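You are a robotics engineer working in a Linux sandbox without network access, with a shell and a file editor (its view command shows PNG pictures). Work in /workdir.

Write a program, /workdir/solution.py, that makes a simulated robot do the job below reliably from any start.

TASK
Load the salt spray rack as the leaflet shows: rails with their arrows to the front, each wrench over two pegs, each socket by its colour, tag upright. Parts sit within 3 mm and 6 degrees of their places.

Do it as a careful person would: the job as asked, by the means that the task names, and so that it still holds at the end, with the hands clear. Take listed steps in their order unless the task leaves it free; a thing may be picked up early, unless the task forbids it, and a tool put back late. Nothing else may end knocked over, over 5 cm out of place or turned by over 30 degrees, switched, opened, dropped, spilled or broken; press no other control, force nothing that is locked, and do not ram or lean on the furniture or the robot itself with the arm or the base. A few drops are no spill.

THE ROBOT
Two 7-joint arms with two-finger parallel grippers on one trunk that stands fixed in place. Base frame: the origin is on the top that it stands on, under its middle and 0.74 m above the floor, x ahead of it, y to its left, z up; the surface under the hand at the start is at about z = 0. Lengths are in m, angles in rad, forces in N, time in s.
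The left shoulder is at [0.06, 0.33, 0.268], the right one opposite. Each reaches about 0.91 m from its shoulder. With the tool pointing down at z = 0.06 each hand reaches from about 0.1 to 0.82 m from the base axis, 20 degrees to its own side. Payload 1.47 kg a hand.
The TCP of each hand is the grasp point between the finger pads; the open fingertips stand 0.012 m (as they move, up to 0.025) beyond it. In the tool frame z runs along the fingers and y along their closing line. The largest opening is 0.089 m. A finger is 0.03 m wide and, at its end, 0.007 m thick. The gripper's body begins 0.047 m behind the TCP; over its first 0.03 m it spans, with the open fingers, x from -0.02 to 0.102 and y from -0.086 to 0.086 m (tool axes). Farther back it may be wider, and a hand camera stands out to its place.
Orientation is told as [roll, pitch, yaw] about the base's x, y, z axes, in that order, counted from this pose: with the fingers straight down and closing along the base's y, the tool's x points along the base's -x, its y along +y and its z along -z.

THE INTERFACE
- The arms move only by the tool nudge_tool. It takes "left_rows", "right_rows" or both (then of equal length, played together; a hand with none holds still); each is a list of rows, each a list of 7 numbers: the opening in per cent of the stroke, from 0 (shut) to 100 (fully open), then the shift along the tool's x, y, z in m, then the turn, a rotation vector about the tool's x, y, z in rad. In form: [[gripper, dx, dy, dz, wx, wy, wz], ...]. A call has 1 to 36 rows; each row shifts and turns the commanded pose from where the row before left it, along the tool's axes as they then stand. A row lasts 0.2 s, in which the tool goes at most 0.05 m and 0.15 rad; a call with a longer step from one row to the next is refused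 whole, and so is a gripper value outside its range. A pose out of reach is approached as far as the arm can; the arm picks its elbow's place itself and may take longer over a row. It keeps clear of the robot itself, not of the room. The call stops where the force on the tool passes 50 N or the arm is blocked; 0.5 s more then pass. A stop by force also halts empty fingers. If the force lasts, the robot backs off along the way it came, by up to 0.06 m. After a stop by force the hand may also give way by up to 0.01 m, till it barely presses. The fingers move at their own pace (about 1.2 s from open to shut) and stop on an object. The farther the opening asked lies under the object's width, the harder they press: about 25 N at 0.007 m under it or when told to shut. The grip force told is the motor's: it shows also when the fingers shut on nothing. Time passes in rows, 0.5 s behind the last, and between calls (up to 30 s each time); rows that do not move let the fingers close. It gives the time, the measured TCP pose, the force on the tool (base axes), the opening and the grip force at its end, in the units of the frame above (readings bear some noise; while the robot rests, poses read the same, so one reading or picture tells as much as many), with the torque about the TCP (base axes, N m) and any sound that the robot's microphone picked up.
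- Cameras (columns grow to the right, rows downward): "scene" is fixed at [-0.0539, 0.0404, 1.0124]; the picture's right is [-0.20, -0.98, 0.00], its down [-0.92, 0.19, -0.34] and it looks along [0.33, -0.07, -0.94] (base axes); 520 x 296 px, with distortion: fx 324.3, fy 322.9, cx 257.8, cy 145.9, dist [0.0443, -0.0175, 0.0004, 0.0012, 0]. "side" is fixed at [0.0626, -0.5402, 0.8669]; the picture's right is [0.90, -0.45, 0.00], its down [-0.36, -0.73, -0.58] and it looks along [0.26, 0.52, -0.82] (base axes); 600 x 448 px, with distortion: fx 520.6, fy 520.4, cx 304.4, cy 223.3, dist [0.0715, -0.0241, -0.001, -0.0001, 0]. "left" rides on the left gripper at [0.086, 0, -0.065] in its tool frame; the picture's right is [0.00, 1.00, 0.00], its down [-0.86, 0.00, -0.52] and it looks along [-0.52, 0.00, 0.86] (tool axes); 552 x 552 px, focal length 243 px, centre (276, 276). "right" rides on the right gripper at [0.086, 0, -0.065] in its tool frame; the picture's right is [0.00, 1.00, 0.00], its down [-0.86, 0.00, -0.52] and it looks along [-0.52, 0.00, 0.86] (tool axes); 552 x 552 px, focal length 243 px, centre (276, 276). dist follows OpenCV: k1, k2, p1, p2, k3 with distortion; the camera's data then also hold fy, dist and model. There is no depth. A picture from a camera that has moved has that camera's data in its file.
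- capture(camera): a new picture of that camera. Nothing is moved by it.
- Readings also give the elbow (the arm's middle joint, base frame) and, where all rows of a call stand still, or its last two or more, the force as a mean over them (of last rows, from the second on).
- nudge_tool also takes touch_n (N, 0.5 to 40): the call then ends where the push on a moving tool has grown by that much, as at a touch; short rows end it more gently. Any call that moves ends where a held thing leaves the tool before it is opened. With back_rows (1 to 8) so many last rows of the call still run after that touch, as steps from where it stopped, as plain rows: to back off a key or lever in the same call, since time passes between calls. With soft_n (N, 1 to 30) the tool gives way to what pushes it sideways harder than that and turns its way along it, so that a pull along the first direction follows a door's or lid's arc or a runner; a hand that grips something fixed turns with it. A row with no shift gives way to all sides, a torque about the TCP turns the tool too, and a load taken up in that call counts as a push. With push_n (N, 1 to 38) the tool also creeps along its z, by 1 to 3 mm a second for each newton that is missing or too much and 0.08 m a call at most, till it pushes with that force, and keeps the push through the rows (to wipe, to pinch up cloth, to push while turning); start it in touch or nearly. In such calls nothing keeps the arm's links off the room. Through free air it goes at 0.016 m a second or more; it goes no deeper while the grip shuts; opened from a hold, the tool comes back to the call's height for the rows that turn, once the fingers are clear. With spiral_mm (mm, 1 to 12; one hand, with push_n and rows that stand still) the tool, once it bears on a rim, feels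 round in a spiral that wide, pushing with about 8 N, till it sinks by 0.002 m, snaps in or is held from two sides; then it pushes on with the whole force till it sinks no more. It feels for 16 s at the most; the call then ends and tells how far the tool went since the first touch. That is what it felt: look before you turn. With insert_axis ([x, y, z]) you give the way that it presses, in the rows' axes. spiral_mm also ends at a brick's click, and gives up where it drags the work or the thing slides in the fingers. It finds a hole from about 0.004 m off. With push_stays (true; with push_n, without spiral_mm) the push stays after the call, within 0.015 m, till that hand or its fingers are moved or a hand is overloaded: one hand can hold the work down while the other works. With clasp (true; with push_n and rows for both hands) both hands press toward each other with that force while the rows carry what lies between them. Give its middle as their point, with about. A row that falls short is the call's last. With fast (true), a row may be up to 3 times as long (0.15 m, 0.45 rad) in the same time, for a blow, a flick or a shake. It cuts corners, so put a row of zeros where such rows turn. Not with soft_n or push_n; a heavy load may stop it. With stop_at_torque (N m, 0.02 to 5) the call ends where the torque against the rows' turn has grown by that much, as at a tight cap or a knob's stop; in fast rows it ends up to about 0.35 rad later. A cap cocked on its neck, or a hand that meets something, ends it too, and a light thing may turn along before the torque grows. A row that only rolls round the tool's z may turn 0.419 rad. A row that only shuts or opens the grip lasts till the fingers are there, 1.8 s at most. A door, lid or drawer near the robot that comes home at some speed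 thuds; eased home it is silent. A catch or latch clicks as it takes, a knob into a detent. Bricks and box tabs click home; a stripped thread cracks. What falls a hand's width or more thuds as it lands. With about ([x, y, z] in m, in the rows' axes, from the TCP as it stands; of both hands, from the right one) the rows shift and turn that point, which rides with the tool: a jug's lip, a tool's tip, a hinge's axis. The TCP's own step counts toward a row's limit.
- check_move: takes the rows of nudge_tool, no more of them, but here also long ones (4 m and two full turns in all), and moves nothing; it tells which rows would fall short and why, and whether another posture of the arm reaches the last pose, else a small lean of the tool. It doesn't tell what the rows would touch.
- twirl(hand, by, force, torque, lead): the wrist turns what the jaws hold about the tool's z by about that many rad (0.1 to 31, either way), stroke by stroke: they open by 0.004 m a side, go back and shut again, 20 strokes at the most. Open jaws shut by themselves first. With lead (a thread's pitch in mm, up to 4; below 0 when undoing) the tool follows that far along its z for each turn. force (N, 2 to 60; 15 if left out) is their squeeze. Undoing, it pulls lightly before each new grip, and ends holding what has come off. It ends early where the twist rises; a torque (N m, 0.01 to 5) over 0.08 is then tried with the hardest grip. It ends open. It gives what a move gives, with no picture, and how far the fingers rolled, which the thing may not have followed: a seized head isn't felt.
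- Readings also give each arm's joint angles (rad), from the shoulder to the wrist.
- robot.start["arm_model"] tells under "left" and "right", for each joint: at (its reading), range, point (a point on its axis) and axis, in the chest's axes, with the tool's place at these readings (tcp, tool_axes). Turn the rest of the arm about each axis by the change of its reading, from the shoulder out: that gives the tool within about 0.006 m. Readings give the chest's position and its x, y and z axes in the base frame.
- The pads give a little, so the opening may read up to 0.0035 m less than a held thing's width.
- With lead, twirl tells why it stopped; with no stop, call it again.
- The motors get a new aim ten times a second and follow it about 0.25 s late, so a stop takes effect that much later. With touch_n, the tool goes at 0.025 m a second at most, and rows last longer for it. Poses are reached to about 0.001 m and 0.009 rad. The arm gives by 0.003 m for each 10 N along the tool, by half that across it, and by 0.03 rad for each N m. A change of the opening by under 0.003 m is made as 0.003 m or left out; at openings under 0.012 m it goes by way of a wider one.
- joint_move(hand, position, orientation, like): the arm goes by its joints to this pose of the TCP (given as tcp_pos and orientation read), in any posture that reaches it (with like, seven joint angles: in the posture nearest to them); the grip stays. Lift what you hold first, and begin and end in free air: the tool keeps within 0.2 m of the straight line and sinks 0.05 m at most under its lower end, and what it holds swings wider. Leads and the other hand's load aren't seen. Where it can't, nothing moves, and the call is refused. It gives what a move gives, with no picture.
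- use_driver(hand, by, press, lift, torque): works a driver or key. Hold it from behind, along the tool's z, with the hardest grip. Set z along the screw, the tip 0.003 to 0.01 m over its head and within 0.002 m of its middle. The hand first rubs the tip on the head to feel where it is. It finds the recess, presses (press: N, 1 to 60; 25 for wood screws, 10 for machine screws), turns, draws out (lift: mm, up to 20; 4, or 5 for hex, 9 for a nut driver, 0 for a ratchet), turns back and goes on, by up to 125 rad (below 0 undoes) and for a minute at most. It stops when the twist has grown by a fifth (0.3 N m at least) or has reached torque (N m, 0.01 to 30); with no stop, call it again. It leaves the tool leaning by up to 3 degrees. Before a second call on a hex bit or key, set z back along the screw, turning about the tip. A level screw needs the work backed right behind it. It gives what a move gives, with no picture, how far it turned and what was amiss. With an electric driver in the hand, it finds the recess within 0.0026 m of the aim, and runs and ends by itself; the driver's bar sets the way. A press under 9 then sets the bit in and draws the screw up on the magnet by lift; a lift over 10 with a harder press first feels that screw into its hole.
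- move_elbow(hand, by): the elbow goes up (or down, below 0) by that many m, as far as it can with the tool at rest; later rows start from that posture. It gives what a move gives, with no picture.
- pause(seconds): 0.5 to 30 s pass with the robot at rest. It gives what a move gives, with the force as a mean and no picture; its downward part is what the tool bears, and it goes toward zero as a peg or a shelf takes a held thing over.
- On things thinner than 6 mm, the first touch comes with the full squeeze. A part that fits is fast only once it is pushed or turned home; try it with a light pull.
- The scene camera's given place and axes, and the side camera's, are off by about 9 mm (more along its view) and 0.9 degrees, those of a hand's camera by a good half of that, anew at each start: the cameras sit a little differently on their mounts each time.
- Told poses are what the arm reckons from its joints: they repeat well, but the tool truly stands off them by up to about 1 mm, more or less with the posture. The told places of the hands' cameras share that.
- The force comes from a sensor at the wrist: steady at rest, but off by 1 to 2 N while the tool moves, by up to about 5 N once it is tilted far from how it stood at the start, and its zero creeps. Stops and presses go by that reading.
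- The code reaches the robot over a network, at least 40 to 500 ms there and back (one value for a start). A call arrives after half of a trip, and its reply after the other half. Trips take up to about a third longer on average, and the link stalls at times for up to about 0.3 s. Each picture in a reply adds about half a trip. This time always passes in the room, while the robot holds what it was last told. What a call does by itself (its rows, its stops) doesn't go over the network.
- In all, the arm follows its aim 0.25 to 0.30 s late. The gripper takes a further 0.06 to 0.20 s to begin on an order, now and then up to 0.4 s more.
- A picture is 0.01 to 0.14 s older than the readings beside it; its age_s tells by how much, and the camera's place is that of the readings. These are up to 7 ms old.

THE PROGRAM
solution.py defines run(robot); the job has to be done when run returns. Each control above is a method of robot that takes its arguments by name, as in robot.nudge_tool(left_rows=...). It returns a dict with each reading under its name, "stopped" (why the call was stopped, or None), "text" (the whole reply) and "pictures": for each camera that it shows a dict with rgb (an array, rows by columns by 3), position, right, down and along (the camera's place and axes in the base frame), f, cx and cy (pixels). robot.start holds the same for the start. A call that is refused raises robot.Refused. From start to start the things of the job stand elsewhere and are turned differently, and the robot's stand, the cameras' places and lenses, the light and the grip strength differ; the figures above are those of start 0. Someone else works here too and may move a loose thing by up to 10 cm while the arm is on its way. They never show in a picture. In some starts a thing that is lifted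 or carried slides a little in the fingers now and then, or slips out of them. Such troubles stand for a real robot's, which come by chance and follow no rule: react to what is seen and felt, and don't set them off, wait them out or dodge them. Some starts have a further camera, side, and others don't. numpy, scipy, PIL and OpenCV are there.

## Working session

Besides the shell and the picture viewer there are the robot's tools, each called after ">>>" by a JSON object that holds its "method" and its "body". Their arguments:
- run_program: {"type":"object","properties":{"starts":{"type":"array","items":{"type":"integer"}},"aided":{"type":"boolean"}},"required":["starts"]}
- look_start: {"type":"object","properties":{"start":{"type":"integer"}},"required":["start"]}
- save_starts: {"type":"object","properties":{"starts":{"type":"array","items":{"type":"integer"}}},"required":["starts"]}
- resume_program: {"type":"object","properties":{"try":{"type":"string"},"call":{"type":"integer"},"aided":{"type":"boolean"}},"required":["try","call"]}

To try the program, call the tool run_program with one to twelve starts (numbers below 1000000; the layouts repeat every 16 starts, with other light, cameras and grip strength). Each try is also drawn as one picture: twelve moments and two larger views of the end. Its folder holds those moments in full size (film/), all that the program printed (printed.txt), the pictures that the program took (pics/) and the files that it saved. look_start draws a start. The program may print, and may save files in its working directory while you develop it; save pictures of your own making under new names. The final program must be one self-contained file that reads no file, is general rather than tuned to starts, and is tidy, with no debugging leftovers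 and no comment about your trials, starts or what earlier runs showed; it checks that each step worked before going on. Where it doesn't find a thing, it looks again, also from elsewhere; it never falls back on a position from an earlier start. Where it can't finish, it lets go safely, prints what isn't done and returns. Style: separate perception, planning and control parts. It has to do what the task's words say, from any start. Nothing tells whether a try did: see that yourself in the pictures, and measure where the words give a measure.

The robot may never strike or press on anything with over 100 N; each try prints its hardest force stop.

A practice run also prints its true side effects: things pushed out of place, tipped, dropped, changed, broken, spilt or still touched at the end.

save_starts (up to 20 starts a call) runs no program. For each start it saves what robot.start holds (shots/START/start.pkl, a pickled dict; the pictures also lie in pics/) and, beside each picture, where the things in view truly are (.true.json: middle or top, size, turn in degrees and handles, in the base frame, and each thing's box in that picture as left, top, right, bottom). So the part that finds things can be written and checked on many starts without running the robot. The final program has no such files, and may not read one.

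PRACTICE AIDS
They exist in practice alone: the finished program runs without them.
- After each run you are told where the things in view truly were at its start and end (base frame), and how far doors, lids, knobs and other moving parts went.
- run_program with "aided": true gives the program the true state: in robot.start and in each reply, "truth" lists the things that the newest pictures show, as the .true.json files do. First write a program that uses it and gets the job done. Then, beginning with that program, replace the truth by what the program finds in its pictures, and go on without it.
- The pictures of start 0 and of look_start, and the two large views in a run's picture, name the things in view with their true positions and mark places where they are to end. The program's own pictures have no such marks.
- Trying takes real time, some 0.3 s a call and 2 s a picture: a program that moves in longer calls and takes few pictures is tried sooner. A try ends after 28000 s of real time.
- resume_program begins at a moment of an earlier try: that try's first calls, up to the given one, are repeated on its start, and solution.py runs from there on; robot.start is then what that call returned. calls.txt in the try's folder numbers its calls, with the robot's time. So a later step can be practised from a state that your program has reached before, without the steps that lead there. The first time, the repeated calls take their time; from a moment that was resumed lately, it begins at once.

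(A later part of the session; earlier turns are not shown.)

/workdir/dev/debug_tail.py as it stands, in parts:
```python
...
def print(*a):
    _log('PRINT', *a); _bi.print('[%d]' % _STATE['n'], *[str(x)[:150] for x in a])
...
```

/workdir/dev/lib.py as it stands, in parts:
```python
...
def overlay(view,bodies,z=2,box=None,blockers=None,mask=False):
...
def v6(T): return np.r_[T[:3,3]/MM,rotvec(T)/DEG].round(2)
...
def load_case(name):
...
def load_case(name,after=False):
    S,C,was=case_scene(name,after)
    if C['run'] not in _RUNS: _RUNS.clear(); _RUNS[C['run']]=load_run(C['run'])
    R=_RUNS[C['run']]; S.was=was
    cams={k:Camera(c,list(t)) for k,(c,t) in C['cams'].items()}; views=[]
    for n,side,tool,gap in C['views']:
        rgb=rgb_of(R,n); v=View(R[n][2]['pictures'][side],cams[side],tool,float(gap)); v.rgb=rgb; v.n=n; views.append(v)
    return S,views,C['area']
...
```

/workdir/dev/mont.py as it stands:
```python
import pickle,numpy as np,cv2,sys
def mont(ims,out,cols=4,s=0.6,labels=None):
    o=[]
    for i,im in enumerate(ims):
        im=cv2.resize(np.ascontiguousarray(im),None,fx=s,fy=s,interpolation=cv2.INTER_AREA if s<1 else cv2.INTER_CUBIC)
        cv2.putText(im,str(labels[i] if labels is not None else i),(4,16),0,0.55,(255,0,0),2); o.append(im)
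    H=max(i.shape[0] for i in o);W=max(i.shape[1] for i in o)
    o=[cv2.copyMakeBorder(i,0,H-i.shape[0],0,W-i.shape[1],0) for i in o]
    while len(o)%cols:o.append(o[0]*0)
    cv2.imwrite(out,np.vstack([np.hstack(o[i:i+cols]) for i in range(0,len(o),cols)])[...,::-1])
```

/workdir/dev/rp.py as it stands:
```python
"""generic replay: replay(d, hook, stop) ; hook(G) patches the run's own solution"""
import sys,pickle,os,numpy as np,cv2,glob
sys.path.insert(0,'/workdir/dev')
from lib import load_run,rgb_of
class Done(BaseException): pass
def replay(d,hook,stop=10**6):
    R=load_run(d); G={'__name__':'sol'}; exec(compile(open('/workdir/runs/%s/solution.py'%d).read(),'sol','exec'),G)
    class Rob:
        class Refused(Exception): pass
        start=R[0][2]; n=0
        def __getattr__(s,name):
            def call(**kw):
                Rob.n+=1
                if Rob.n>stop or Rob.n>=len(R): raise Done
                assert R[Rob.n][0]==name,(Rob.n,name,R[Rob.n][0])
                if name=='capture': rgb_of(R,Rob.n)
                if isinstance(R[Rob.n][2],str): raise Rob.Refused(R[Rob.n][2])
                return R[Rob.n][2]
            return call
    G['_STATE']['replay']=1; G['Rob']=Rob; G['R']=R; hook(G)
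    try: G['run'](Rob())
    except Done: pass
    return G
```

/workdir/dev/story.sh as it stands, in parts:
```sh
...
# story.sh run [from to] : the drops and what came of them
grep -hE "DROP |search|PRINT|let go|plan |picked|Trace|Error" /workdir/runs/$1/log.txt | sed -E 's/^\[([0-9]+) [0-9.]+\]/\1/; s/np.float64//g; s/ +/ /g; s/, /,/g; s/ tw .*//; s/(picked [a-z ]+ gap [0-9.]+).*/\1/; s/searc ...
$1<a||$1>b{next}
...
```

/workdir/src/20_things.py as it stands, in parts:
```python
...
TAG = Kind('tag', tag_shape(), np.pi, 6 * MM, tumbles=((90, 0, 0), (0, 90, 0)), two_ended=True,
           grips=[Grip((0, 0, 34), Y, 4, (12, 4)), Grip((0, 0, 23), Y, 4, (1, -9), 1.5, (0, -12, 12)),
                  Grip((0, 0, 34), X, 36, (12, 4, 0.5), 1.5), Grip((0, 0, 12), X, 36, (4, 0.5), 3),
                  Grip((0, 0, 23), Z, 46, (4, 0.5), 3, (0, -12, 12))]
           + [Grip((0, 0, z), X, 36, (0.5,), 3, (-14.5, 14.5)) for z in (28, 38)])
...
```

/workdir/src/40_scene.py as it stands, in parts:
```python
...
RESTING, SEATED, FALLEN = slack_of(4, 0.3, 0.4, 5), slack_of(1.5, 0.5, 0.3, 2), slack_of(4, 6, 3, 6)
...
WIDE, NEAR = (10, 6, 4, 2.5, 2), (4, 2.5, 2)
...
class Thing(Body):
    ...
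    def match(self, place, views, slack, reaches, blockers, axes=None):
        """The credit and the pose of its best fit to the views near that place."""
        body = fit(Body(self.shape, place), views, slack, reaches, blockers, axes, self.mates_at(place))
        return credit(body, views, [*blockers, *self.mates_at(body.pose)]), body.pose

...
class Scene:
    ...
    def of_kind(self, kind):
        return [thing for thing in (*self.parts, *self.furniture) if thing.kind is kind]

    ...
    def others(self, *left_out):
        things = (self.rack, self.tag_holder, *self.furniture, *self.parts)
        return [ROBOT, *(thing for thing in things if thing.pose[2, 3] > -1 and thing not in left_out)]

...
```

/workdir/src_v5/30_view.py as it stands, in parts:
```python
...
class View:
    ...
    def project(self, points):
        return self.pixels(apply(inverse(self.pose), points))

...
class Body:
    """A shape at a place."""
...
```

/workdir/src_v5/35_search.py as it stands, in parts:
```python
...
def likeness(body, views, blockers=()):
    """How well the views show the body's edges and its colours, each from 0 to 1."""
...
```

View /workdir/v/a.png

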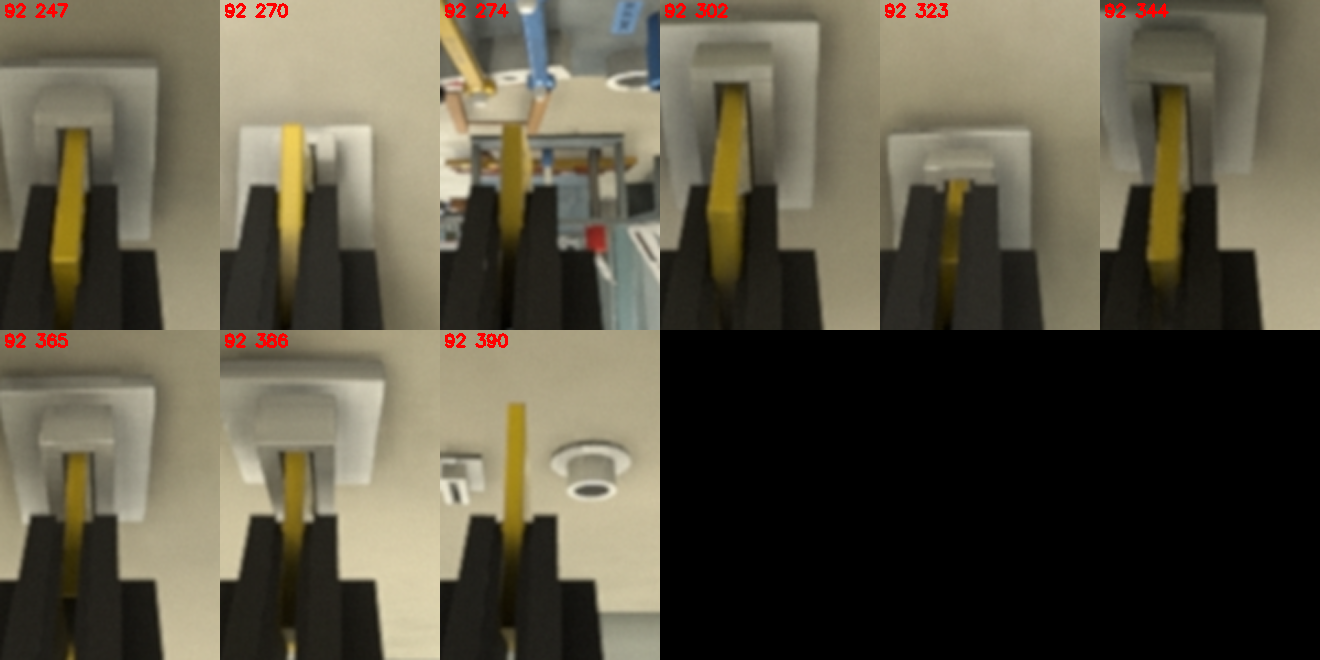

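```bash
cd /workdir && grep -E "begin" runs/022_start9[25]/log.txt | cut -c1-260; awk -F'[][ ]' '($2>=66 && $2<=107) || ($2>=212 && $2<=296)' runs/022_start95/log.txt | grep -vE "plan|path" | cut -c1-120 | sed 's/np.float64//' | head -70; cd dev; export OMP_NUM_THREADS=1; python3 cases.py 022_start92 022_start95 021_start85 021_start88 021_start87;  cat > q.py <<'E'
from lib import *
for n in (255,259):
    S,views,area=load_case('022_start92_%d'%n); tag=S.of_kind(TAG)[0]; known=S.others(tag,S.tag_holder)
    print(tag.mates, v6(tag.home), v6(S.tag_holder.pose))
    sc,p=tag.match(tag.home,views,RESTING,NEAR,known); print(n,sc,v6(p),likeness(Body(tag.shape,p),views,known))
    sc,p=tag.match(tag.home,views,FALLEN,WIDE,known); print(n,sc,v6(p),likeness(Body(tag.shape,p),views,known))
ims=[]
for v in views:
    c=np.clip(v.project(tag.middle),60,492).astype(int); ims.append(overlay(v,[Body(tag.shape,tag.home)],3,(c[0]-45,c[1]-45,c[0]+45,c[1]+45),known))
mont(ims,'/workdir/v/a.png',5,1)
E
python3 q.py
```

```text
runs/022_start92/log.txt:[33 65.8] begin [array([ 6.9 , -0.31,  7.47,  0.02,  0.  ,  0.11]), array([ 1.27,  0.63, -1.8 , -0.53, -0.3 ,  0.01])] [329.43   0.55   0.     0.     0.   -88.96]
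runs/022_start95/log.txt:[63 156.3] begin [array([ 0.34, -3.49, -0.45, -0.13,  0.56, -0.53]), array([ 0.71,  2.05, 16.06,  0.02, -0.03, -0.1 ])] [359.36  37.53   0.     0.     0.    90.01]
[68 196.8]    match rail 0.84 3 [ 0.06  0.27 -0.04  0.09  0.    0.03]
[68 196.8]    match rail 0.84 3 [ 0.    0.   -0.    0.05  0.    0.  ]
[68 196.8]    match rail 0.59 3 [ 0.23  0.02  0.38 -0.02  0.14 -0.  ]
[70 201.4]    match rail 0.85 3 [ 0.11 -0.11 -0.02 -0.09  0.04 -0.01]
[74 208.5]    match rail 0.80 2 [-0.09  0.31  0.11  0.   -0.01  0.22]
[74 208.5] picked rail gap 22.1 [  -0.08    0.01   35.95 -127.02  127.12    0.61]
[78 220.1]    hold True [-0.02 -1.25 -0.01 -0.   -0.    0.01] 0.81
[78 220.1]    match rack 0.78 3 [-0.66  0.84 -0.35 -0.02  0.12 -0.11]
[80 224.8]    hold True [-0.02 -0.08 -0.01 -0.    0.   -0.07] 0.81
[80 224.8]    match rack 0.77 3 [ 0.47 -0.03  0.09 -0.06  0.09  0.02]
[81 229.3]    lower left 6.0
[86 237.7]    match rack 0.81 3 [-0.39 -0.49 -0.13 -0.04  0.04 -0.03]
[86 237.7]    match rail 0.86 3 [-0.06 -0.02  0.24  0.05  0.57  0.05]
[86 237.7]    match rail 0.86 3 [ 0.02 -0.01  0.06 -0.02  0.02 -0.  ]
[86 237.7]    match rail 0.58 3 [ 0.29 -0.07  0.33 -0.03 -0.17 -0.  ]
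[86 237.7] let go rail [-0.04  0.03  0.3   0.58  0.13  0.05]
[90 249.9]    match rail 0.77 3 [ 0.68  0.17  0.48 -0.09  0.   -0.  ]
[90 249.9]    match rail 0.77 3 [ 0.04  0.01  0.11 -0.05 -0.06  0.  ]
[90 249.9]    match rail 0.55 3 [ 0.08  0.04  0.12 -0.14  0.04 -0.  ]
[92 254.3]    match rail 0.80 3 [ 0.21  0.03  0.04 -0.2  -0.03  0.02]
[96 261.3]    match rail 0.75 2 [ 0.1   0.25 -0.09 -0.01  0.05 -0.27]
[96 261.3] picked rail gap 22.1 [ -0.69  -0.16  36.05 127.02 127.2    0.16]
[100 272.4]    hold True [-0.01  0.72  0.   -0.    0.   -0.08] 0.73
[100 272.4]    match rack 0.72 3 [ 0.63 -0.68 -0.08  0.17 -0.23  0.01]
[102 277.2]    hold True [ 0.01 -0.24  0.01  0.    0.   -0.01] 0.77
[102 277.2]    match rack 0.77 3 [ 0.2   0.27 -0.14 -0.09  0.09  0.15]
[103 280.6]    lower left 15.0
[214 516.6]    match black socket 0.62 3 [ 0.22 -0.03 -0.24 -0.03  0.08 -0.42]
[214 516.6]    match black socket 0.62 3 [-0.09  0.06 -0.18 -0.02  0.03 -0.15]
[214 516.6]    match black socket 0.61 3 [ -0.06   0.05  -0.15  -0.08   0.1  -11.82]
[214 516.6]    match black socket 0.52 3 [ 0.27 -0.22  0.03  0.26  0.49  3.57]
[214 516.6]    match black socket 0.61 3 [-0.02  0.02 -0.13  0.    0.11 10.98]
[216 521.1]    match black socket 0.65 3 [-0.19  0.22 -0.46 -0.17 -0.12  0.3 ]
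[220 528.2]    match black socket 0.65 2 [-1.03  1.13  0.01 -0.01 -0.03  1.5 ]
[220 528.2] picked black socket gap 23.7 [ -0.8   -0.02  42.41 172.76 -49.45  -0.5 ]
[224 535.9]    hold True [ 0.   -0.27  0.    0.   -0.   -0.01] 0.68
[224 535.9]    match rack 0.69 3 [ 0.7   0.14 -1.04  0.37  0.08  0.07]
[226 540.6]    hold True [ 0.    0.33  0.    0.   -0.   -0.01] 0.70
[226 540.6]    match rack 0.66 3 [-0.15 -0.41 -0.83  0.18  0.07  0.09]
[227 544.1]    lower left 18.7
[232 554.6]    match rack 0.68 3 [-0.01  0.12 -0.82  0.42  0.14 -0.04]
[232 554.6]    match black socket 0.56 3 [ 0.5  -0.32  0.02 -0.    0.14  2.48]
[232 554.6] let go black socket [  -0.32   -0.5     0.02    0.09    0.17 -117.52]
[235 560.7]    match gold socket 0.68 3 [-0.19  0.44 -0.41 -0.19 -0.23 -0.51]
[235 560.7]    match gold socket 0.69 3 [-0.12  0.16 -0.29 -0.15 -0.14 -0.15]
[235 560.7]    match gold socket 0.68 3 [ -0.12   0.13  -0.29  -0.12  -0.1  -13.19]
[235 560.7]    match gold socket 0.53 3 [ 0.03  0.01 -0.07 -0.02  0.09 -1.01]
[235 560.7]    match gold socket 0.67 3 [-0.13  0.14 -0.29 -0.11 -0.13 12.53]
[237 565.4]    match gold socket 0.00 3 [ 0.42  1.28 -0.09  0.05 -0.04 -2.2 ]
[237 565.4]    match gold socket 0.00 5 [-3.54  4.76 -0.06 -0.07 -0.11  3.29]
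[237 565.4] PRINT Trying again: the gold socket is no longer where it was.
[244 579.0] search [('gold socket', ([182, 186, 19], [0.01, -0.01, 1.0], 'R', (0.73)))]
[248 593.4] search [('gold socket', ([182, 186, 19], [0.0, -0.0, 1.0], 'R', (0.73)))]
[251 608.6]    match gold socket 0.69 3 [ 0.04  0.56 -0.28  0.11 -0.32  0.3 ]
[251 608.6]    match gold socket 0.69 3 [-0.06  0.13 -0.2   0.02 -0.16 -0.01]
[251 608.6]    match gold socket 0.69 3 [ -0.07   0.13  -0.21   0.03  -0.14 -13.21]
[251 608.6]    match gold socket 0.52 3 [ 0.    0.02 -0.02  0.07 -0.08  3.67]
[251 608.6]    match gold socket 0.70 3 [-0.08  0.12 -0.2  -0.01 -0.16 12.75]
[253 613.2]    match gold socket 0.73 3 [ 0.04  0.16 -0.03 -0.17  0.1   1.85]
[257 620.2]    match gold socket 0.62 2 [-0.05  0.68  0.08 -0.02  0.02  0.15]
[257 620.2] picked gold socket gap 25.5 [   6.04   -0.21   41.89   39.92 -160.37   -5.28]
[261 627.6]    hold True [ 0.    0.06  0.   -0.   -0.    0.02] 0.72
[261 627.6]    match rack 0.76 3 [ 0.12 -0.6  -0.66  0.26  0.15  0.  ]
[263 632.1]    hold True [ 0.15 -0.02  0.65 -0.   -0.1   0.05] 0.64
[263 632.1]    match rack 0.68 3 [-0.13 -0.21 -0.9   0.19  0.25  0.02]
[264 635.2]    lower left 19.5
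[266 656.0]    feel [ -4.1    3.7  -20.4   -1.04  -0.22  -1.99]
[270 662.0]    match rack 0.75 3 [-0.88  0.33 -0.51  0.15  0.16 -0.33]
[270 662.0]    match gold socket 0.65 3 [-1.29  0.88 -0.19 -0.07 -0.08  1.08]
[274 671.6] search [('gold socket', ([272, 23, 33], [0.0, -0.0, 1.0], 'R', (0.71)))]
[Thing(shape=<lib.Shape object at 0x7fb119dd03b0>, pose=array([[ 0.029, -1.   ,  0.001,  0.4  ],
       [ 0.999,  0.029, -0.015,  0.337],
       [ 0.015,  0.002,  1.   , -0.001],
       [ 0.   ,  0.   ,  0.   ,  1.   ]]))] [399.56 336.69   4.85   0.74  -0.6   88.31] [399.55 336.78  -1.15   0.74  -0.6   88.31]
255 0.6716015200114454 [401.51 334.12   5.42  -0.01  -0.48  88.01] (np.float64(0.6342410090478469), np.float64(0.7347615589445654))
255 0.6658527561886699 [401.53 334.08   5.56  -0.27  -0.25  88.04] (np.float64(0.6321889058107029), np.float64(0.7303259954288464))
[Thing(shape=<lib.Shape object at 0x7fb119dd03b0>, pose=array([[ 0.016,  0.999, -0.045,  0.403],
       [-0.017, -0.044, -0.999,  0.368],
       [-1.   ,  0.017,  0.016,  0.032],
       [ 0.   ,  0.   ,  0.   ,  1.   ]]))] [402.75 361.9   31.61  70.88  66.68 -70.91] [403.02 367.9   31.51  70.88  66.68 -70.91]
259 0.6969238934890104 [402.46 362.25  33.79  70.63  67.17 -71.14] (np.float64(0.5183587499640161), np.float64(0.7503522621169679))
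259 0.6519227771099197 [403.07 361.86  32.01  69.1   64.39 -73.28] (np.float64(0.482940550649852), np.float64(0.7271164189217804))
```

View /workdir/v/a.png

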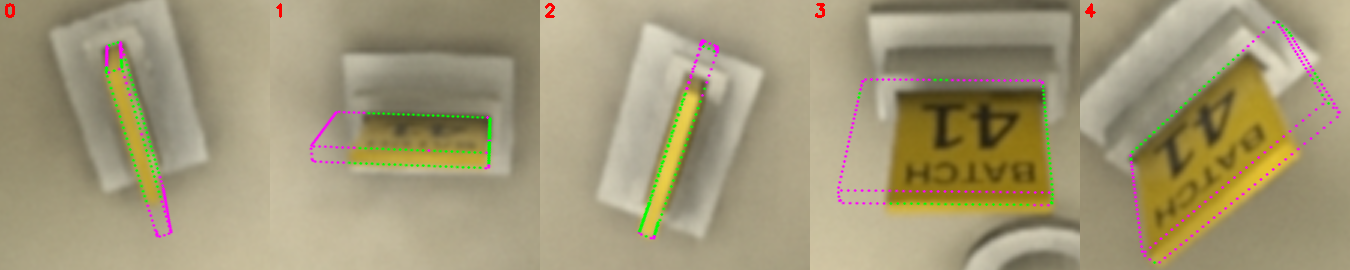

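```bash
cd /workdir; ls; wc -l src/*; cat build.sh; ls runs | tail -5
```

```text
build.sh
dev
pics
runs
shots
solution.py
src
src_v2
src_v3
src_v4
src_v5
start0
tab.py
tab2.py
v
   21 src/00_head.py
  217 src/10_geom.py
  293 src/20_things.py
   35 src/25_hand.py
  277 src/30_view.py
  127 src/35_search.py
  293 src/40_scene.py
  295 src/50_plan.py
   96 src/60_arm.py
  353 src/70_job.py
 2007 total
#!/bin/bash
# build.sh [debug [extra tails]]
cd /workdir; cat src/*.py > solution.py
if [ "$1" = debug ]; then cat dev/debug_tail.py >> solution.py; shift; for f in "$@"; do cat dev/$f >> solution.py; done; fi
python3 -c "exec(open('solution.py').read())" && wc -l solution.py
022_start92
022_start93
022_start94
022_start95
022_start96
```

```bash
cd /workdir; cat src/70_job.py
```

```text
# ======================================================================================
# Control 2: the job
# ======================================================================================

# Where each hand waits (x, y, z, twist), and from where it surveys the table (x, y, yaw in degrees).
PARKS = {'left': (0.30, 0.54, 0.35, -2.2), 'right': (0.32, -0.52, 0.36, 2.2)}
SURVEYS = {'left': ((0.36, -0.12, 15), (0.42, 0.16, 45), (0.38, 0.32, 90), (0.32, 0.40, 180), (0.28, 0.08, 180),
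                    (0.13, 0.08, 150)),
           'right': ((0.38, -0.36, -80), (0.32, -0.28, 180))}
SHIFTS = ((0, 0), (0.03, -0.03), (0, 0.04))             # of the survey, if it has to be done again
TRIES = 14


class Job:
    def __init__(self, robot):
        self.arms = [Arm(robot, 'left'), Arm(robot, 'right')]
        self.arm = self.arms[0]         # the one at work; the other one is parked
        self.scene = Scene()
        self.hold = None                # the part in its hand
        self.sought = set()             # the other parts that a step has already searched for
        self.chance = np.random.default_rng(0)

    # ---- getting about

    def travel(self, tool):
        arm, hold = self.arm, self.hold
        planner = Planner(self.scene, hold and hold.part)
        arm.follow(planner.route(arm.reach, arm.aim, tool, max(arm.gap, arm.opening), hold and hold.pose))

    def park(self):
        *position, twist = PARKS[self.arm.side]
        self.travel(self.arm.reach.tool(position, self.arm.reach.polar(position)[1], twist))

    def use(self, arm):
        if arm is not self.arm:
            self.park()
            self.arm = arm

    def straighten(self):
        reach = self.arm.reach
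        azimuth, twist, _ = reach.posture(self.arm.tool)
        azimuth, twist = reach.sign * np.clip(reach.sign * azimuth, -0.9, 0.3), np.clip(twist, -2, 2)
        position = reach.point(0.36, azimuth, 0.35)
        self.travel(reach.tool(position, azimuth, twist))
        self.arm.straighten(position, twist)

    # ---- looking

    def look_at(self, spot, heights, twists):
        views, planner = [], Planner(self.scene)
        for height, twist in zip(heights, twists):
            if (tool := planner.vantage(self.arm.reach, spot, height, twist)) is not None:
                self.travel(tool)
                views.append(self.arm.look())
        return views

    def survey(self, arm, shift=(0, 0)):
        self.use(arm)
        arm.opening, views = STROKE, []
        for x, y, yaw in SURVEYS[arm.side]:
            self.travel(tool_pose((x + shift[0], y + shift[1], 0.31), yaw * DEG))
            views.append(arm.look())
        return views

    def begin(self):
        """Raises both hands, calibrates their cameras on the rack and finds all things."""
        left, right = self.arms
        for arm in (right, left):
            radius, azimuth = arm.reach.polar(arm.tool[:3, 3])
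            arm.follow([pose(arm.reach.point(min(radius, 0.42), azimuth, 0.36), arm.tool)])
        right.straighten(np.array(PARKS['right'][:3]), PARKS['right'][3])
        left.straighten(np.array([0.36, 0.1, 0.36]), -2.2)
        scene = self.scene
        for shift in SHIFTS:
            views = self.survey(left, shift)
            scene.find_rack(views)
            if scene.rack.lost:
                continue
            views += self.look_at(scene.rack.middle, (0.15, 0.19, 0.15), (1.75, 0, -1.9))
            views += self.survey(right, shift)
            views += self.look_at(scene.rack.middle, (0.15, 0.19, 0.15), (-1.9, 0, 1.75))
            calibrate([scene.rack], views, (12, 8, 5, 3, 2, 2))
            if all(credit(scene.rack, [view]) > FOUND for view in views if view.shows(scene.rack.skin).mean() > 0.5):
                scene.search([thing for thing in scene.furniture if thing.lost], views)
                if not any(thing.lost for thing in scene.furniture) or shift is SHIFTS[-1]:
                    return scene.search(scene.parts, views)
        raise Trouble('the rack was not found')

    def stand_by(self, spot):
        """Takes an open hand that can look at the spot, and gives the spot's radius and azimuth for it."""
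        if self.arm.reach.polar(spot)[0] > 0.62:
            self.use(min(self.arms, key=lambda arm: arm.reach.polar(spot)[0]))
        self.arm.opening = STROKE
        return self.arm.reach.polar(spot)

    def look_closer(self, part, views):
        """Looks at both ends or faces of a part that may have fallen over, and settles anew how it lies."""
        _, azimuth = self.stand_by(part.middle)
        x, y, _ = part.pose[:3, 1 if part.kind is TAG else 2]
        for heading in np.arctan2(y, x) + np.array([0, np.pi]):
            spot = part.middle + 0.075 * turn(heading * Z) @ X
            views = views + self.look_at(spot, [0.1], [np.clip(wrap(heading - azimuth), -2.2, 2.2)])
        part.lost, part.leads = True, part.leads[:-1]
        self.scene.search([part], views, around(part.middle, 0.07), fallen=True)

    def find(self, thing):
        """Searches for a lost thing: around its last place first, and then all over the table."""
        def search(views, area):
            scene.review(views)
            lost = [other for other in (scene.rack, *scene.parts) if other.lost]
            scene.search(lost, views, area, fallen=True)
            for other in lost:
                if other.kind.two_ended and not other.lost:
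                    self.look_closer(other, views)

        scene, shift = self.scene, self.chance.uniform(-0.025, 0.025, 3)
        if thing.pose[2, 3] > -1:
            spot = thing.middle
            radius, _ = self.stand_by(spot)
            twist = np.copysign(1.9 if radius > 0.24 else 0.8, self.arm.reach.posture(self.arm.tool)[1])
            if views := self.look_at(spot + shift, (0.18, 0.18, 0.18), (twist, 0, -twist)):
                search(views, around(spot, 0.22))
        if thing.lost:
            arms = sorted(self.arms, key=lambda arm: arm is not self.arm)
            search([view for arm in arms for view in self.survey(arm, shift)], TABLE)
        if thing.lost:
            raise Trouble(f'the {thing.kind.name} was not found')

    # ---- one part

    def plan(self, step, parts):
        hands = [(arm.reach, arm.tool, 0.4 * (arm is not self.arm)) for arm in self.arms]
        if move := next_move(self.scene, step, parts, hands):
            return move
        for part in parts:
            part.lost = True
        raise Trouble(f'no way was found to take the {step.name} to its place')

    def feasible(self, move, planner):
        """Asks the robot whether its arm can go the whole way. If not, the pose in question is barred."""
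        arm, grasp = self.arm, move.grasp
        pick, place = raised(move.pick, HOVER), raised(move.place, HOVER)
        for second_go in (False, True):
            if second_go or (arm.askew and distance(arm.tool, pick) > 0.02):
                self.straighten()
            there = [*planner.route(arm.reach, arm.aim, pick, grasp.gap), move.pick, move.pick]
            onward = [*planner.route(arm.reach, pick, place, grasp.width, inverse(grasp.tool)), move.place]
            if arm.can_follow(there + onward):
                return True
        arm.reach.barred.append(move.place if arm.can_follow(there) else move.pick)
        return False

    def approach(self, step):
        """Brings a hand over the part to be moved next, and gives the move as planned on a look from there."""
        scene, seen = self.scene, None
        for _ in range(10):
            parts = [part for part in scene.of_kind(step.kind) if part not in scene.rack.mates]
            for thing in (scene.rack, *parts, *(part for part in scene.parts if (step, part) not in self.sought)):
                if thing.lost:
                    self.sought.add((step, thing))
                    self.find(thing)
                    return None
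            move = self.plan(step, [seen] if seen in parts else parts)
            hover = raised(move.pick, HOVER)
            if move.part is seen and distance(self.arm.tool, hover) < 0.012 and angle_of(inverse(hover) @ self.arm.tool) < 0.3:
                return move
            self.use(next(arm for arm in self.arms if arm.reach is move.reach))
            seen = None
            if self.feasible(move, Planner(scene, move.part)):
                self.arm.opening = move.grasp.gap
                self.travel(hover)
                view, seen = self.arm.look(), move.part
                scene.check(seen, [view])
                if not seen.lost:
                    seen.read_features([view], scene.others(seen))
                scene.review([view])
        raise Trouble(f'the {step.name} could not be approached')

    def pick(self, move):
        """Comes down on the part with a last look, takes it and lifts it."""
        arm, part, scene = self.arm, move.part, self.scene
        if abs(arm.opening - move.grasp.gap) > MM:
            arm.open_to(move.grasp.gap)
        expected = move.pick
        arm.reach.barred.append(expected)       # until it has worked
        arm.follow([raised(expected, HOVER * 0.9), raised(expected, 0.03)], 0.005, touch_n=6)
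        scene.check(part, [arm.look()])
        if part.lost or distance(move.pick, expected) > 5 * MM:
            raise Trouble(f'the {part.kind.name} is no longer where it was')
        pick = pose(move.pick[:3, 3], expected)
        arm.follow([raised(pick, 0.027), raised(pick, 5 * MM)], 0.005, touch_n=6)
        grazing = lowest(pick, finger_boxes(move.grasp.width)) < 2 * MM
        if arm.try_path([raised(pick, -4 * MM * grazing)], 0.0015, touch_n=4):
            arm.rise(0.5 * MM, 0.002)
        arm.open_to(0)
        if arm.holds and -4 * MM < arm.gap - move.grasp.width < 2.5 * MM:
            view, closing = arm.look(), arm.tool[:3, 1]
            centred = shifted(part.pose, closing * (closing @ (arm.tool[:3, 3] - pick[:3, 3])))
            score, place = part.match(centred, [view], part.slack / 4, (3, 2), scene.others(part))
            if score > GONE:
                part.mates, part.leads, part.pose = [], [], place
                arm.reach.barred.pop()
                self.hold = Hold(part, view)
                arm.rise(0.02, 0.007)
                return arm.rise(HOVER - 0.02, 0.025)
        arm.open_to(min(max(move.grasp.gap, arm.gap + 8 * MM), STROKE))
        part.lost = True
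        raise Trouble(f'the fingers did not close on the {part.kind.name}')

    def drag(self, move):
        """Presses the shut fingertips on the part and draws it along."""
        arm, move.part.lost = self.arm, True
        arm.follow([raised(move.pick, HOVER * 0.9), raised(move.pick, 5 * MM)], 0.005, touch_n=6)
        arm.try_path([raised(move.pick, -8 * MM)], 0.0015, touch_n=4)
        arm.try_path([arm.aim] * 5 + [shifted(arm.aim, (move.goal - move.part.pose)[:3, 3])], 0.003, push_n=6)
        arm.open_to(0.01)
        arm.rise(HOVER, 0.015)

    def line_up(self, move, step, height):
        """Brings the held part to that height over its goal, as the hand's camera sees the two."""
        arm, hold, scene = self.arm, self.hold, self.scene
        turned = inverse(scene.goal(step)) @ move.goal
        for _ in range(4):
            view = arm.look()
            if not hold.update(view):
                raise Trouble(f'the {hold.part.kind.name} is not as it was in the hand')
            if move.final:
                scene.check_rack(view)
                if scene.rack.lost:
                    raise Trouble('the rack is no longer where it was')
                move.goal = scene.goal(step) @ turned
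            ready = raised(hold.tool_for(move.goal), height)
            if distance(arm.tool, ready) < 3 * MM and angle_of(inverse(ready) @ arm.tool) < 2 * DEG:
                return
            arm.follow([raised(ready, max(0, arm.aim[2, 3] - ready[2, 3])), ready], 0.005, touch_n=6)

    def lower(self, tool, height):
        """Lowers the held part from that height until it bears, and gives how far over the pose that was."""
        self.arm.try_path([raised(tool, height), raised(tool, -4 * MM)], 0.0015, touch_n=4)
        return self.arm.tool[2, 3] - tool[2, 3]

    def put(self, move, step):
        """Sets the held part on its goal, and tells whether it went all the way down."""
        arm, hold = self.arm, self.hold
        depth = step.depth if move.final else 0
        self.travel(raised(hold.tool_for(move.goal), HOVER))
        if hold.edge_on:
            hold.measure_droop(arm.look())
        for _ in range(3):
            self.line_up(move, step, depth + 7 * MM)
            seat = hold.tool_for(move.goal)
            if self.lower(seat, depth + 5 * MM) > 2.5 * MM and move.final:
                arm.try_path([pose((*arm.aim[:2, 3], seat[2, 3]), seat)], 0.001, touch_n=7)
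                if arm.tool[2, 3] - seat[2, 3] > depth - 3 * MM:
                    arm.feel_down()
            left = arm.tool[2, 3] - seat[2, 3]
            if left < depth - 3 * MM or not move.final:
                return left < 2.5 * MM
            arm.rise(depth + 7 * MM - left, 0.004)
        raise Trouble(f'the {step.name} did not go onto its place')

    def let_go(self, gap):
        """Opens the hand and lifts it off the part, which counts as lost until it is seen again."""
        arm, part = self.arm, self.hold.part
        part.pose, part.lost, self.hold = arm.tool @ self.hold.pose, True, None
        arm.open_to(gap)
        arm.rise(0.03, 0.008)
        arm.opening = STROKE
        arm.rise(HOVER - 0.03, 0.025)

    def confirm(self, move):
        """Looks whether the part has stayed where it was put."""
        arm, part, scene = self.arm, move.part, self.scene
        view = arm.look()
        part.pose, part.slack = move.goal, RESTING
        if move.final:
            scene.rack.mates.append(part)
            scene.check_rack(view)
        scene.check(part, [view], SEATED if move.final else RESTING)
        if part.kind is RAIL and not part.lost:
            part.read_features([view], scene.others(part))
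        if part.kind.two_ended and part.strayed and move.final:
            self.look_closer(part, [view])

    def do(self, step):
        move = self.approach(step)
        if move and not move.grasp.width:
            self.drag(move)
        elif move:
            self.pick(move)
            down = self.put(move, step)
            self.let_go(move.grasp.gap)
            if down:
                self.confirm(move)

    def recover(self):
        """Puts a part that the hand still holds back where it came from, and lifts the hand clear."""
        arm, hold = self.arm, self.hold
        if hold:
            with suppress(Trouble):
                if arm.holds:
                    arm.rise(0.03, 0.007)
                    self.travel(raised(hold.tool_for(hold.part.home), HOVER))
                    arm.follow([raised(hold.tool_for(hold.part.home), 0.02)], 0.005, touch_n=6)
            with suppress(Trouble):
                if arm.holds:
                    self.lower(raised(arm.aim, -arm.aim[2, 3]), arm.aim[2, 3])
            with suppress(Trouble):
                self.let_go(hold.gap + 9 * MM)
        arm.try_path([raised(arm.aim, max(0.01, 0.14 - arm.aim[2, 3]))], 0.015)

    def inspect(self):
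        """Looks the loaded rack over from three sides."""
        scene = self.scene
        views = self.look_at(scene.rack.middle, (0.2, 0.2, 0.2), (1.9, 0, -1.9))
        scene.check(scene.rack, views)
        for part in scene.parts:
            scene.check_seat(part, views)
        for rail in scene.of_kind(RAIL):
            if not rail.lost:
                rail.read_features(views, scene.others(rail))

    def load(self):
        tries, inspected = dict.fromkeys(STEPS, 0), False
        while (steps := self.scene.steps_left()) or not inspected:
            try:
                if steps:
                    step, inspected = steps[0], False
                    tries[step] += 1
                    if tries[step] > TRIES:
                        return
                    self.do(step)
                else:
                    inspected = True
                    self.inspect()
            except Trouble as trouble:
                print(f'Trying again: {trouble}.')
                self.recover()


def run(robot):
    job = Job(robot)
    try:
        job.begin()
        job.load()
        job.park()
    except (Trouble, robot.Refused) as trouble:
        print(f'Stopped: {trouble}.')
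        job.recover()
    steps = job.scene.steps_left()
    print('Not done: ' + ', '.join(step.name for step in steps) if steps else 'The rack is loaded.')
```

```bash
cd /workdir; cat src/40_scene.py
```

```text
# ======================================================================================
# Perception 3: the scene
# ======================================================================================

TABLE = np.array([(-0.12, -0.68), (0.8, 0.65)])
ROBOT = Body(robot_shape(), pose())
NOWHERE = pose((0, 0, -10))
FOUND, GONE = 0.36, 0.24                # the credit that shows a thing to be at a place, or not to be there
RESTING, SEATED, FALLEN = slack_of(4, 0.3, 0.4, 5), slack_of(1.5, 0.5, 0.3, 2), slack_of(4, 6, 3, 6)
VIVID = ('blue', 'gold', 'orange')      # paints that no other one is taken for
WIDE, NEAR = (10, 6, 4, 2.5, 2), (4, 2.5, 2)


def credit(body, views, blockers=()):
    """How well the views show the body there. White takes on the table's colour in the shade, so it counts less."""
    edges, colours = likeness(body, views, blockers)
    return max(edges * min(1, colours / 0.6), edges - 0.3 if body.shape.colour == 'white' else 0)


def overlap(a, b):
    """Whether two bodies take up the same room."""
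    if np.linalg.norm(a.middle - b.middle) > a.shape.radius + b.shape.radius:
        return False
    return any(np.mean(one.shape.clearance(apply(inverse(one.pose), other.skin[::5])) < 0.5 * MM) > 0.4
               for one, other in ((a, b), (b, a)))


def borne(body, others):
    """Whether the body rests on something: it neither floats nor has sunk into the table."""
    points = np.vstack([apply(body.pose, body.shape.corners), body.skin])
    gaps = (other.shape.clearance(apply(inverse(other.pose), points)).min() for other in others
            if np.linalg.norm(other.middle - body.middle) < other.shape.radius + body.shape.radius)
    return points[:, 2].min() > -4.5 * MM and min([points[:, 2].min(), *gaps]) < 4 * MM


def around(point, reach):
    return np.clip([point[:2] - reach, point[:2] + reach], *TABLE)


@dataclass
class Find:
    """A place where a thing of that kind may be, and the slack that its way of resting leaves it."""
    credit: float
    pose: np.ndarray
    kind: Kind
    slack: np.ndarray

    @property
    def body(self):
        return Body(self.kind.shape, self.pose)


class Thing(Body):
    """A loose thing where it was last seen. It is lost until found, and once that place shows empty."""

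    def __init__(self, kind):
        super().__init__(kind.shape, raised(NOWHERE, kind.stand))
        self.kind, self.lost, self.slack = kind, True, RESTING
        self.home = self.pose           # where it was last seen at rest
        self.mates = []                 # the things that go along with it
        self.strayed = False            # whether it has had to be searched for, and so may have turned over
        self.leads = []                 # where searches have put it since it was last in the hand

    def mates_at(self, place):
        return [Body(mate.shape, place @ inverse(self.pose) @ mate.pose) for mate in self.mates]

    def move(self, place):
        for mate, body in zip(self.mates, self.mates_at(place)):
            mate.pose = body.pose
        self.pose, self.home, self.lost = place, place, False

    def match(self, place, views, slack, reaches, blockers, axes=None):
        """The credit and the pose of its best fit to the views near that place."""
        body = fit(Body(self.shape, place), views, slack, reaches, blockers, axes, self.mates_at(place))
        return credit(body, views, [*blockers, *self.mates_at(body.pose)]), body.pose

    def finds(self, mosaic, ways, slacks, blockers=()):
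        """Its fits at the most likely places of the mosaic, where it rests in one of the (pose, period) ways."""
        def may_be(body):
            return (ROBOT.shape.clearance(body.skin[::5]).min() > -4 * MM
                    and likeness(body, mosaic.views, blockers)[1] > 0.2)

        places = [(score - 0.04 * rank * (len(ways) > 1), place) for rest, period in ways
                  for rank, (score, place) in enumerate(mosaic.places(self.shape, rest, period, 8))]
        places = sorted(places, key=lambda entry: -entry[0])[:12 + 2 * len(ways)]
        least = 0.6 * places[0][0] * (len(ways) == 1)
        places = [place for score, place in places if score > least and may_be(Body(self.shape, place))]
        reaches = np.geomspace(2.8 * mosaic.cell / MM, 2.5, 4)
        return [Find(*self.match(place, mosaic.views, slack, reaches, blockers), self.kind, slack)
                for place, slack in itertools.product(places, slacks)]

    def fallen_finds(self, mosaic, known, goals):
        """The same for any way of resting, be it cocked in one of its goals.

        The best fits are shaken, in case they have caught on wrong edges.
        """
        def trust(find):
            letdowns = sum(np.linalg.norm(find.body.middle - lead) < 0.02 for lead in self.leads)
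            return (0.9 if find.slack is FALLEN else 1) * 0.87 ** min(letdowns, 3)

        def sound(finds):
            finds = [replace(find, credit=find.credit * trust(find)) for find in finds
                     if borne(find.body, [*known, *self.mates_at(find.pose)])]
            return sorted(finds, key=lambda find: -find.credit)

        def cocked(goal):
            for axis, angle in itertools.product((X, Y), (-0.4, -0.15, 0.15, 0.4)):
                start = raised(goal, 5 * MM) @ pose(self.shape.middle, turn(angle * axis)) @ pose(-self.shape.middle)
                yield Find(*self.match(start, mosaic.views, FALLEN, WIDE[1:], known), kind, FALLEN)

        def shaken(find):
            middle, long = pose(find.body.middle), np.ptp(self.shape.corners[:, 0]) > 0.1
            for share, change in zip(np.linspace(-1, 1, 14), itertools.cycle(kind.lookalikes(True))):
                nudge, jolt = (middle @ stepped(chance.normal(0, find.slack * scale)) @ inverse(middle) @ find.pose @ change
                               for scale in (0.6, (1, 1, 1, 3, 3, 1)))
                slid = find.pose @ pose(0.055 * share * X)
                spun = middle @ flat_pose(0, 0, 0, 2.7 * share) @ inverse(middle) @ find.pose
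                for start, reaches in ((nudge, NEAR), (jolt, WIDE[1:]), (slid if long else spun, WIDE[1:])):
                    yield Find(*self.match(start, mosaic.views, find.slack, reaches, known), kind, find.slack)

        kind, chance = self.kind, np.random.default_rng(0)
        rests = [flat_pose(0, 0, kind.stand), *kind.rests(np.array([0, PLATE, 28, 42]) * MM)]
        ways = [(rest, kind.period if rest[2, 2] ** 2 > 0.99 else 2 * np.pi) for rest in rests]
        finds = sound([*self.finds(mosaic, ways, [RESTING, FALLEN], known), *itertools.chain(*map(cocked, goals))])
        for slack, upright in itertools.product((RESTING, FALLEN), (False, True)):
            alike = [find for find in finds if find.slack is slack and (abs(find.pose[2, 2]) > 0.8) == upright]
            if alike and finds[0].credit < 0.7:
                finds = sound([*shaken(alike[0])]) + finds
                finds.sort(key=lambda find: -find.credit)
        return finds

    def read_features(self, views, blockers, fallen=False):
        """Settles which it has of the poses that look nearly alike."""
        def worth(score, place):
            return score + 3 * sum(printed(Body(self.shape, place), view, blockers) for view in views)

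        if len(changes := self.kind.lookalikes(fallen)) > 1:
            fits = [self.match(self.pose @ change, views, self.slack, NEAR, blockers) for change in changes]
            self.move(max(fits, key=lambda entry: worth(*entry))[1])


class Hold:
    """A part in the hand. The camera rides with it, so its picture stays the same unless it slides."""
    STILL = np.array([0.01 * MM, MM, 0.01 * MM, 0.02 * DEG, 0.002 * DEG, 0.2 * DEG])     # along the tool's axes
    SLIDING = np.array([MM, 0.5 * MM, 3 * MM, 0.02 * DEG, 1.5 * DEG, 0.2 * DEG])

    def __init__(self, part, view):
        self.part, self.gap = part, view.gap
        self.shape, self.pose = as_seen(part, view), inverse(view.tool) @ part.pose
        self.down = -view.tool[2, :3]       # the way that its weight drew it as it was lifted
        self.edge_on = part.kind is TAG and abs(self.pose[1, 1]) > 0.9

    def measure_droop(self, view):
        """Finds how far the tag has slid. Seen edge-on, only the end of its colour in the picture tells that."""
        drops = np.arange(0, 25, 0.5) * MM
        corners = apply(self.pose, self.shape.corners * (1, 0, 1)) + drops[:, None, None] * self.down
        outlines = view.project(apply(view.tool, corners))
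        ends = outlines[np.arange(len(drops)), outlines[..., 1].argmin(1)]
        gains = sample(view.paint('gold'), [ends - (0, 0.5)], cv2.INTER_LINEAR)[0] / 255 - 0.5
        worth = np.cumsum(gains * -np.diff(ends[:, 1], prepend=ends[0, 1])) - 0.8 * (drops > 0) - 30 * drops
        self.pose = shifted(self.pose, drops[worth.argmax()] * self.down)

    def update(self, view):
        """Brings the part's pose in the tool's frame up to date, and tells whether the view shows the part."""
        def fitted(drop, slack, reaches):
            start = Body(self.shape, view.tool @ shifted(self.pose, drop * self.down))
            body = fit(start, [view], slack, reaches, (), view.tool)
            match = Match(body, view, 2)
            return match.support() / match.weight.sum() if match.size else 0, inverse(view.tool) @ body.pose

        still = fitted(0, self.STILL, NEAR)
        slid = max((fitted(drop * MM, self.SLIDING, WIDE[1:]) for drop in range(0, 21, 4)), key=lambda entry: entry[0])
        support, self.pose = slid if slid[0] > still[0] + 0.15 and not self.edge_on else still
        self.part.pose = view.tool @ self.pose
        return support > 0.33

    def tool_for(self, place):
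        return place @ inverse(self.pose)


class Scene:
    def __init__(self):
        self.rack, self.tag_holder = Thing(RACK), Thing(TAG_HOLDER)
        self.parts = [Thing(step.kind) for step in STEPS]
        self.furniture = [Thing(kind) for kind in FURNITURE]
        self.of_kind(TAG)[0].mates = [self.tag_holder]

    def of_kind(self, kind):
        return [thing for thing in (*self.parts, *self.furniture) if thing.kind is kind]

    @property
    def surroundings(self):
        return Body(SURROUNDINGS, self.of_kind(INSTRUMENT_STAND)[0].pose)

    def others(self, *left_out):
        things = (self.rack, self.tag_holder, *self.furniture, *self.parts)
        return [ROBOT, *(thing for thing in things if thing.pose[2, 3] > -1 and thing not in left_out)]

    def find_rack(self, views):
        """Finds the rack before the cameras are calibrated, and calibrates them roughly on it."""
        for _, place in Mosaic(views, TABLE, 6 * MM).places(RACK.shape, pose(), RACK.period, 2):
            body = Body(RACK.shape, place)
            calibrate([body], views, (16, 12, 8, 5, 3))
            if credit(body, views) > FOUND:
                return self.rack.move(body.pose)
            for view in views:
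                view.camera.correction = pose()

    def search(self, things, views, area=TABLE, fallen=False):
        """Searches the area for lost things: as they are laid out or, if fallen, resting in any way."""
        @cache
        def mosaic_of(cell, colour):
            masked = [body for body in known if colour is None or colour in body.shape.paint]
            return Mosaic([view.without(masked) for view in views], area, cell)

        known = self.others(*things, *(mate for thing in things for mate in thing.mates))
        known = [body for body in known if body is ROBOT or body is self.tag_holder or not body.lost]
        finds = []
        for kind, thing in {thing.kind: thing for thing in things}.items():
            vivid = fallen and kind.shape.colour in VIVID
            mosaic = mosaic_of(6 * MM if kind.shape.radius > 0.11 else 2.5 * MM, kind.shape.colour if vivid else None)
            if fallen and kind.grips:
                goals = [self.goal(step) for step in STEPS if step.kind is kind and not self.rack.lost]
                likely = [(goal, SEATED) for goal in goals] + [(other.home, RESTING) for other in things if other.kind is kind]
                finds += [Find(*thing.match(place, views, slack, NEAR, known), kind, RESTING) for place, slack in likely]
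                finds += thing.fallen_finds(mosaic, known, goals)
            else:
                finds += thing.finds(mosaic, [(flat_pose(0, 0, kind.stand), kind.period)], [RESTING])
        for find in sorted(finds, key=lambda find: -find.credit):
            thing = next((thing for thing in things if thing.lost and thing.kind is find.kind), None)
            if thing and find.credit > FOUND and not any(overlap(find.body, other) for other in known):
                thing.move(find.pose)
                thing.slack, thing.strayed = find.slack, fallen
                thing.leads += [thing.middle] * fallen
                thing.read_features(views, known, fallen)
                known.append(thing)

    def check(self, thing, views, slack=None, least=FOUND):
        """Refines a thing's pose from views that show it, or finds that it is lost."""
        blockers = self.others(thing, *thing.mates)
        for reaches in (NEAR, WIDE):
            score, place = thing.match(thing.pose, views, thing.slack if slack is None else slack, reaches, blockers)
            if score > (0.5 if reaches is NEAR else least):
                return thing.move(place)
        thing.lost = True

    def check_rack(self, view):
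        """Places the rack as this one view has it, which takes out the arm's error in its present posture."""
        self.rack.move(flat_pose(*self.rack.pose[:2, 3], 0, yaw_of(self.rack.pose)))
        self.check(self.rack, [view], slack_of(3, 0.1, 0.3, 2), GONE)
        self.rack.lost &= view.shows(self.rack.skin[::4], self.others(self.rack)).mean() > 0.15

    def check_seat(self, part, views):
        """Checks a part that should be in its place, also against the chance that it has stuck higher up."""
        blockers = self.others(part)
        self.check(part, views, SEATED)
        stuck, _ = part.match(raised(part.pose, 5 * MM), views, FALLEN, WIDE, blockers)
        part.lost |= stuck > credit(part, views, blockers) + 0.06

    def review(self, views):
        """Checks the loose parts that the views show well: they may have been moved or knocked over."""
        for part in self.loose_parts():
            blockers = self.others(part, *part.mates)
            showing = [view for view in views if view.shows(part.skin[::4], blockers).mean() > 0.8]
            if showing and credit(part, showing, blockers) < FOUND:
                self.check(part, showing, least=GONE if len(showing) == 1 else FOUND)

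    def loose_parts(self):
        return [part for part in self.parts if not part.lost and part not in self.rack.mates]

    def goal(self, step):
        """Where a step's part belongs. The funnel goes by the tube, which has some play in its ring."""
        goal = self.rack.pose @ step.place
        if step.kind is FUNNEL:
            tube = self.of_kind(TUBE)[0]
            goal[:2, 3] = apply(tube.pose, (0, 0, 68 * MM))[:2]
        return goal

    def sits(self, part, step):
        """Whether the part is in the step's place, well within the 3 mm and 6 degrees allowed."""
        if part.lost or part.kind is not step.kind:
            return False
        error = inverse(self.rack.pose @ step.place) @ part.pose
        twist = part.kind.period and np.abs(wrap(yaw_of(error) - part.kind.turns)).min()
        return (np.linalg.norm(apply(error, part.shape.middle) - part.shape.middle) < 2.7 * MM
                and max(twist, angle_between(error[:3, 2], Z)) < 5 * DEG)

    def steps_left(self):
        """The steps that are not done. The parts of the others now go along with the rack."""
        self.rack.mates = [part for part in self.parts if any(self.sits(part, step) for step in STEPS)]
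        return [step for step in STEPS if not any(self.sits(part, step) for part in self.rack.mates)]
```

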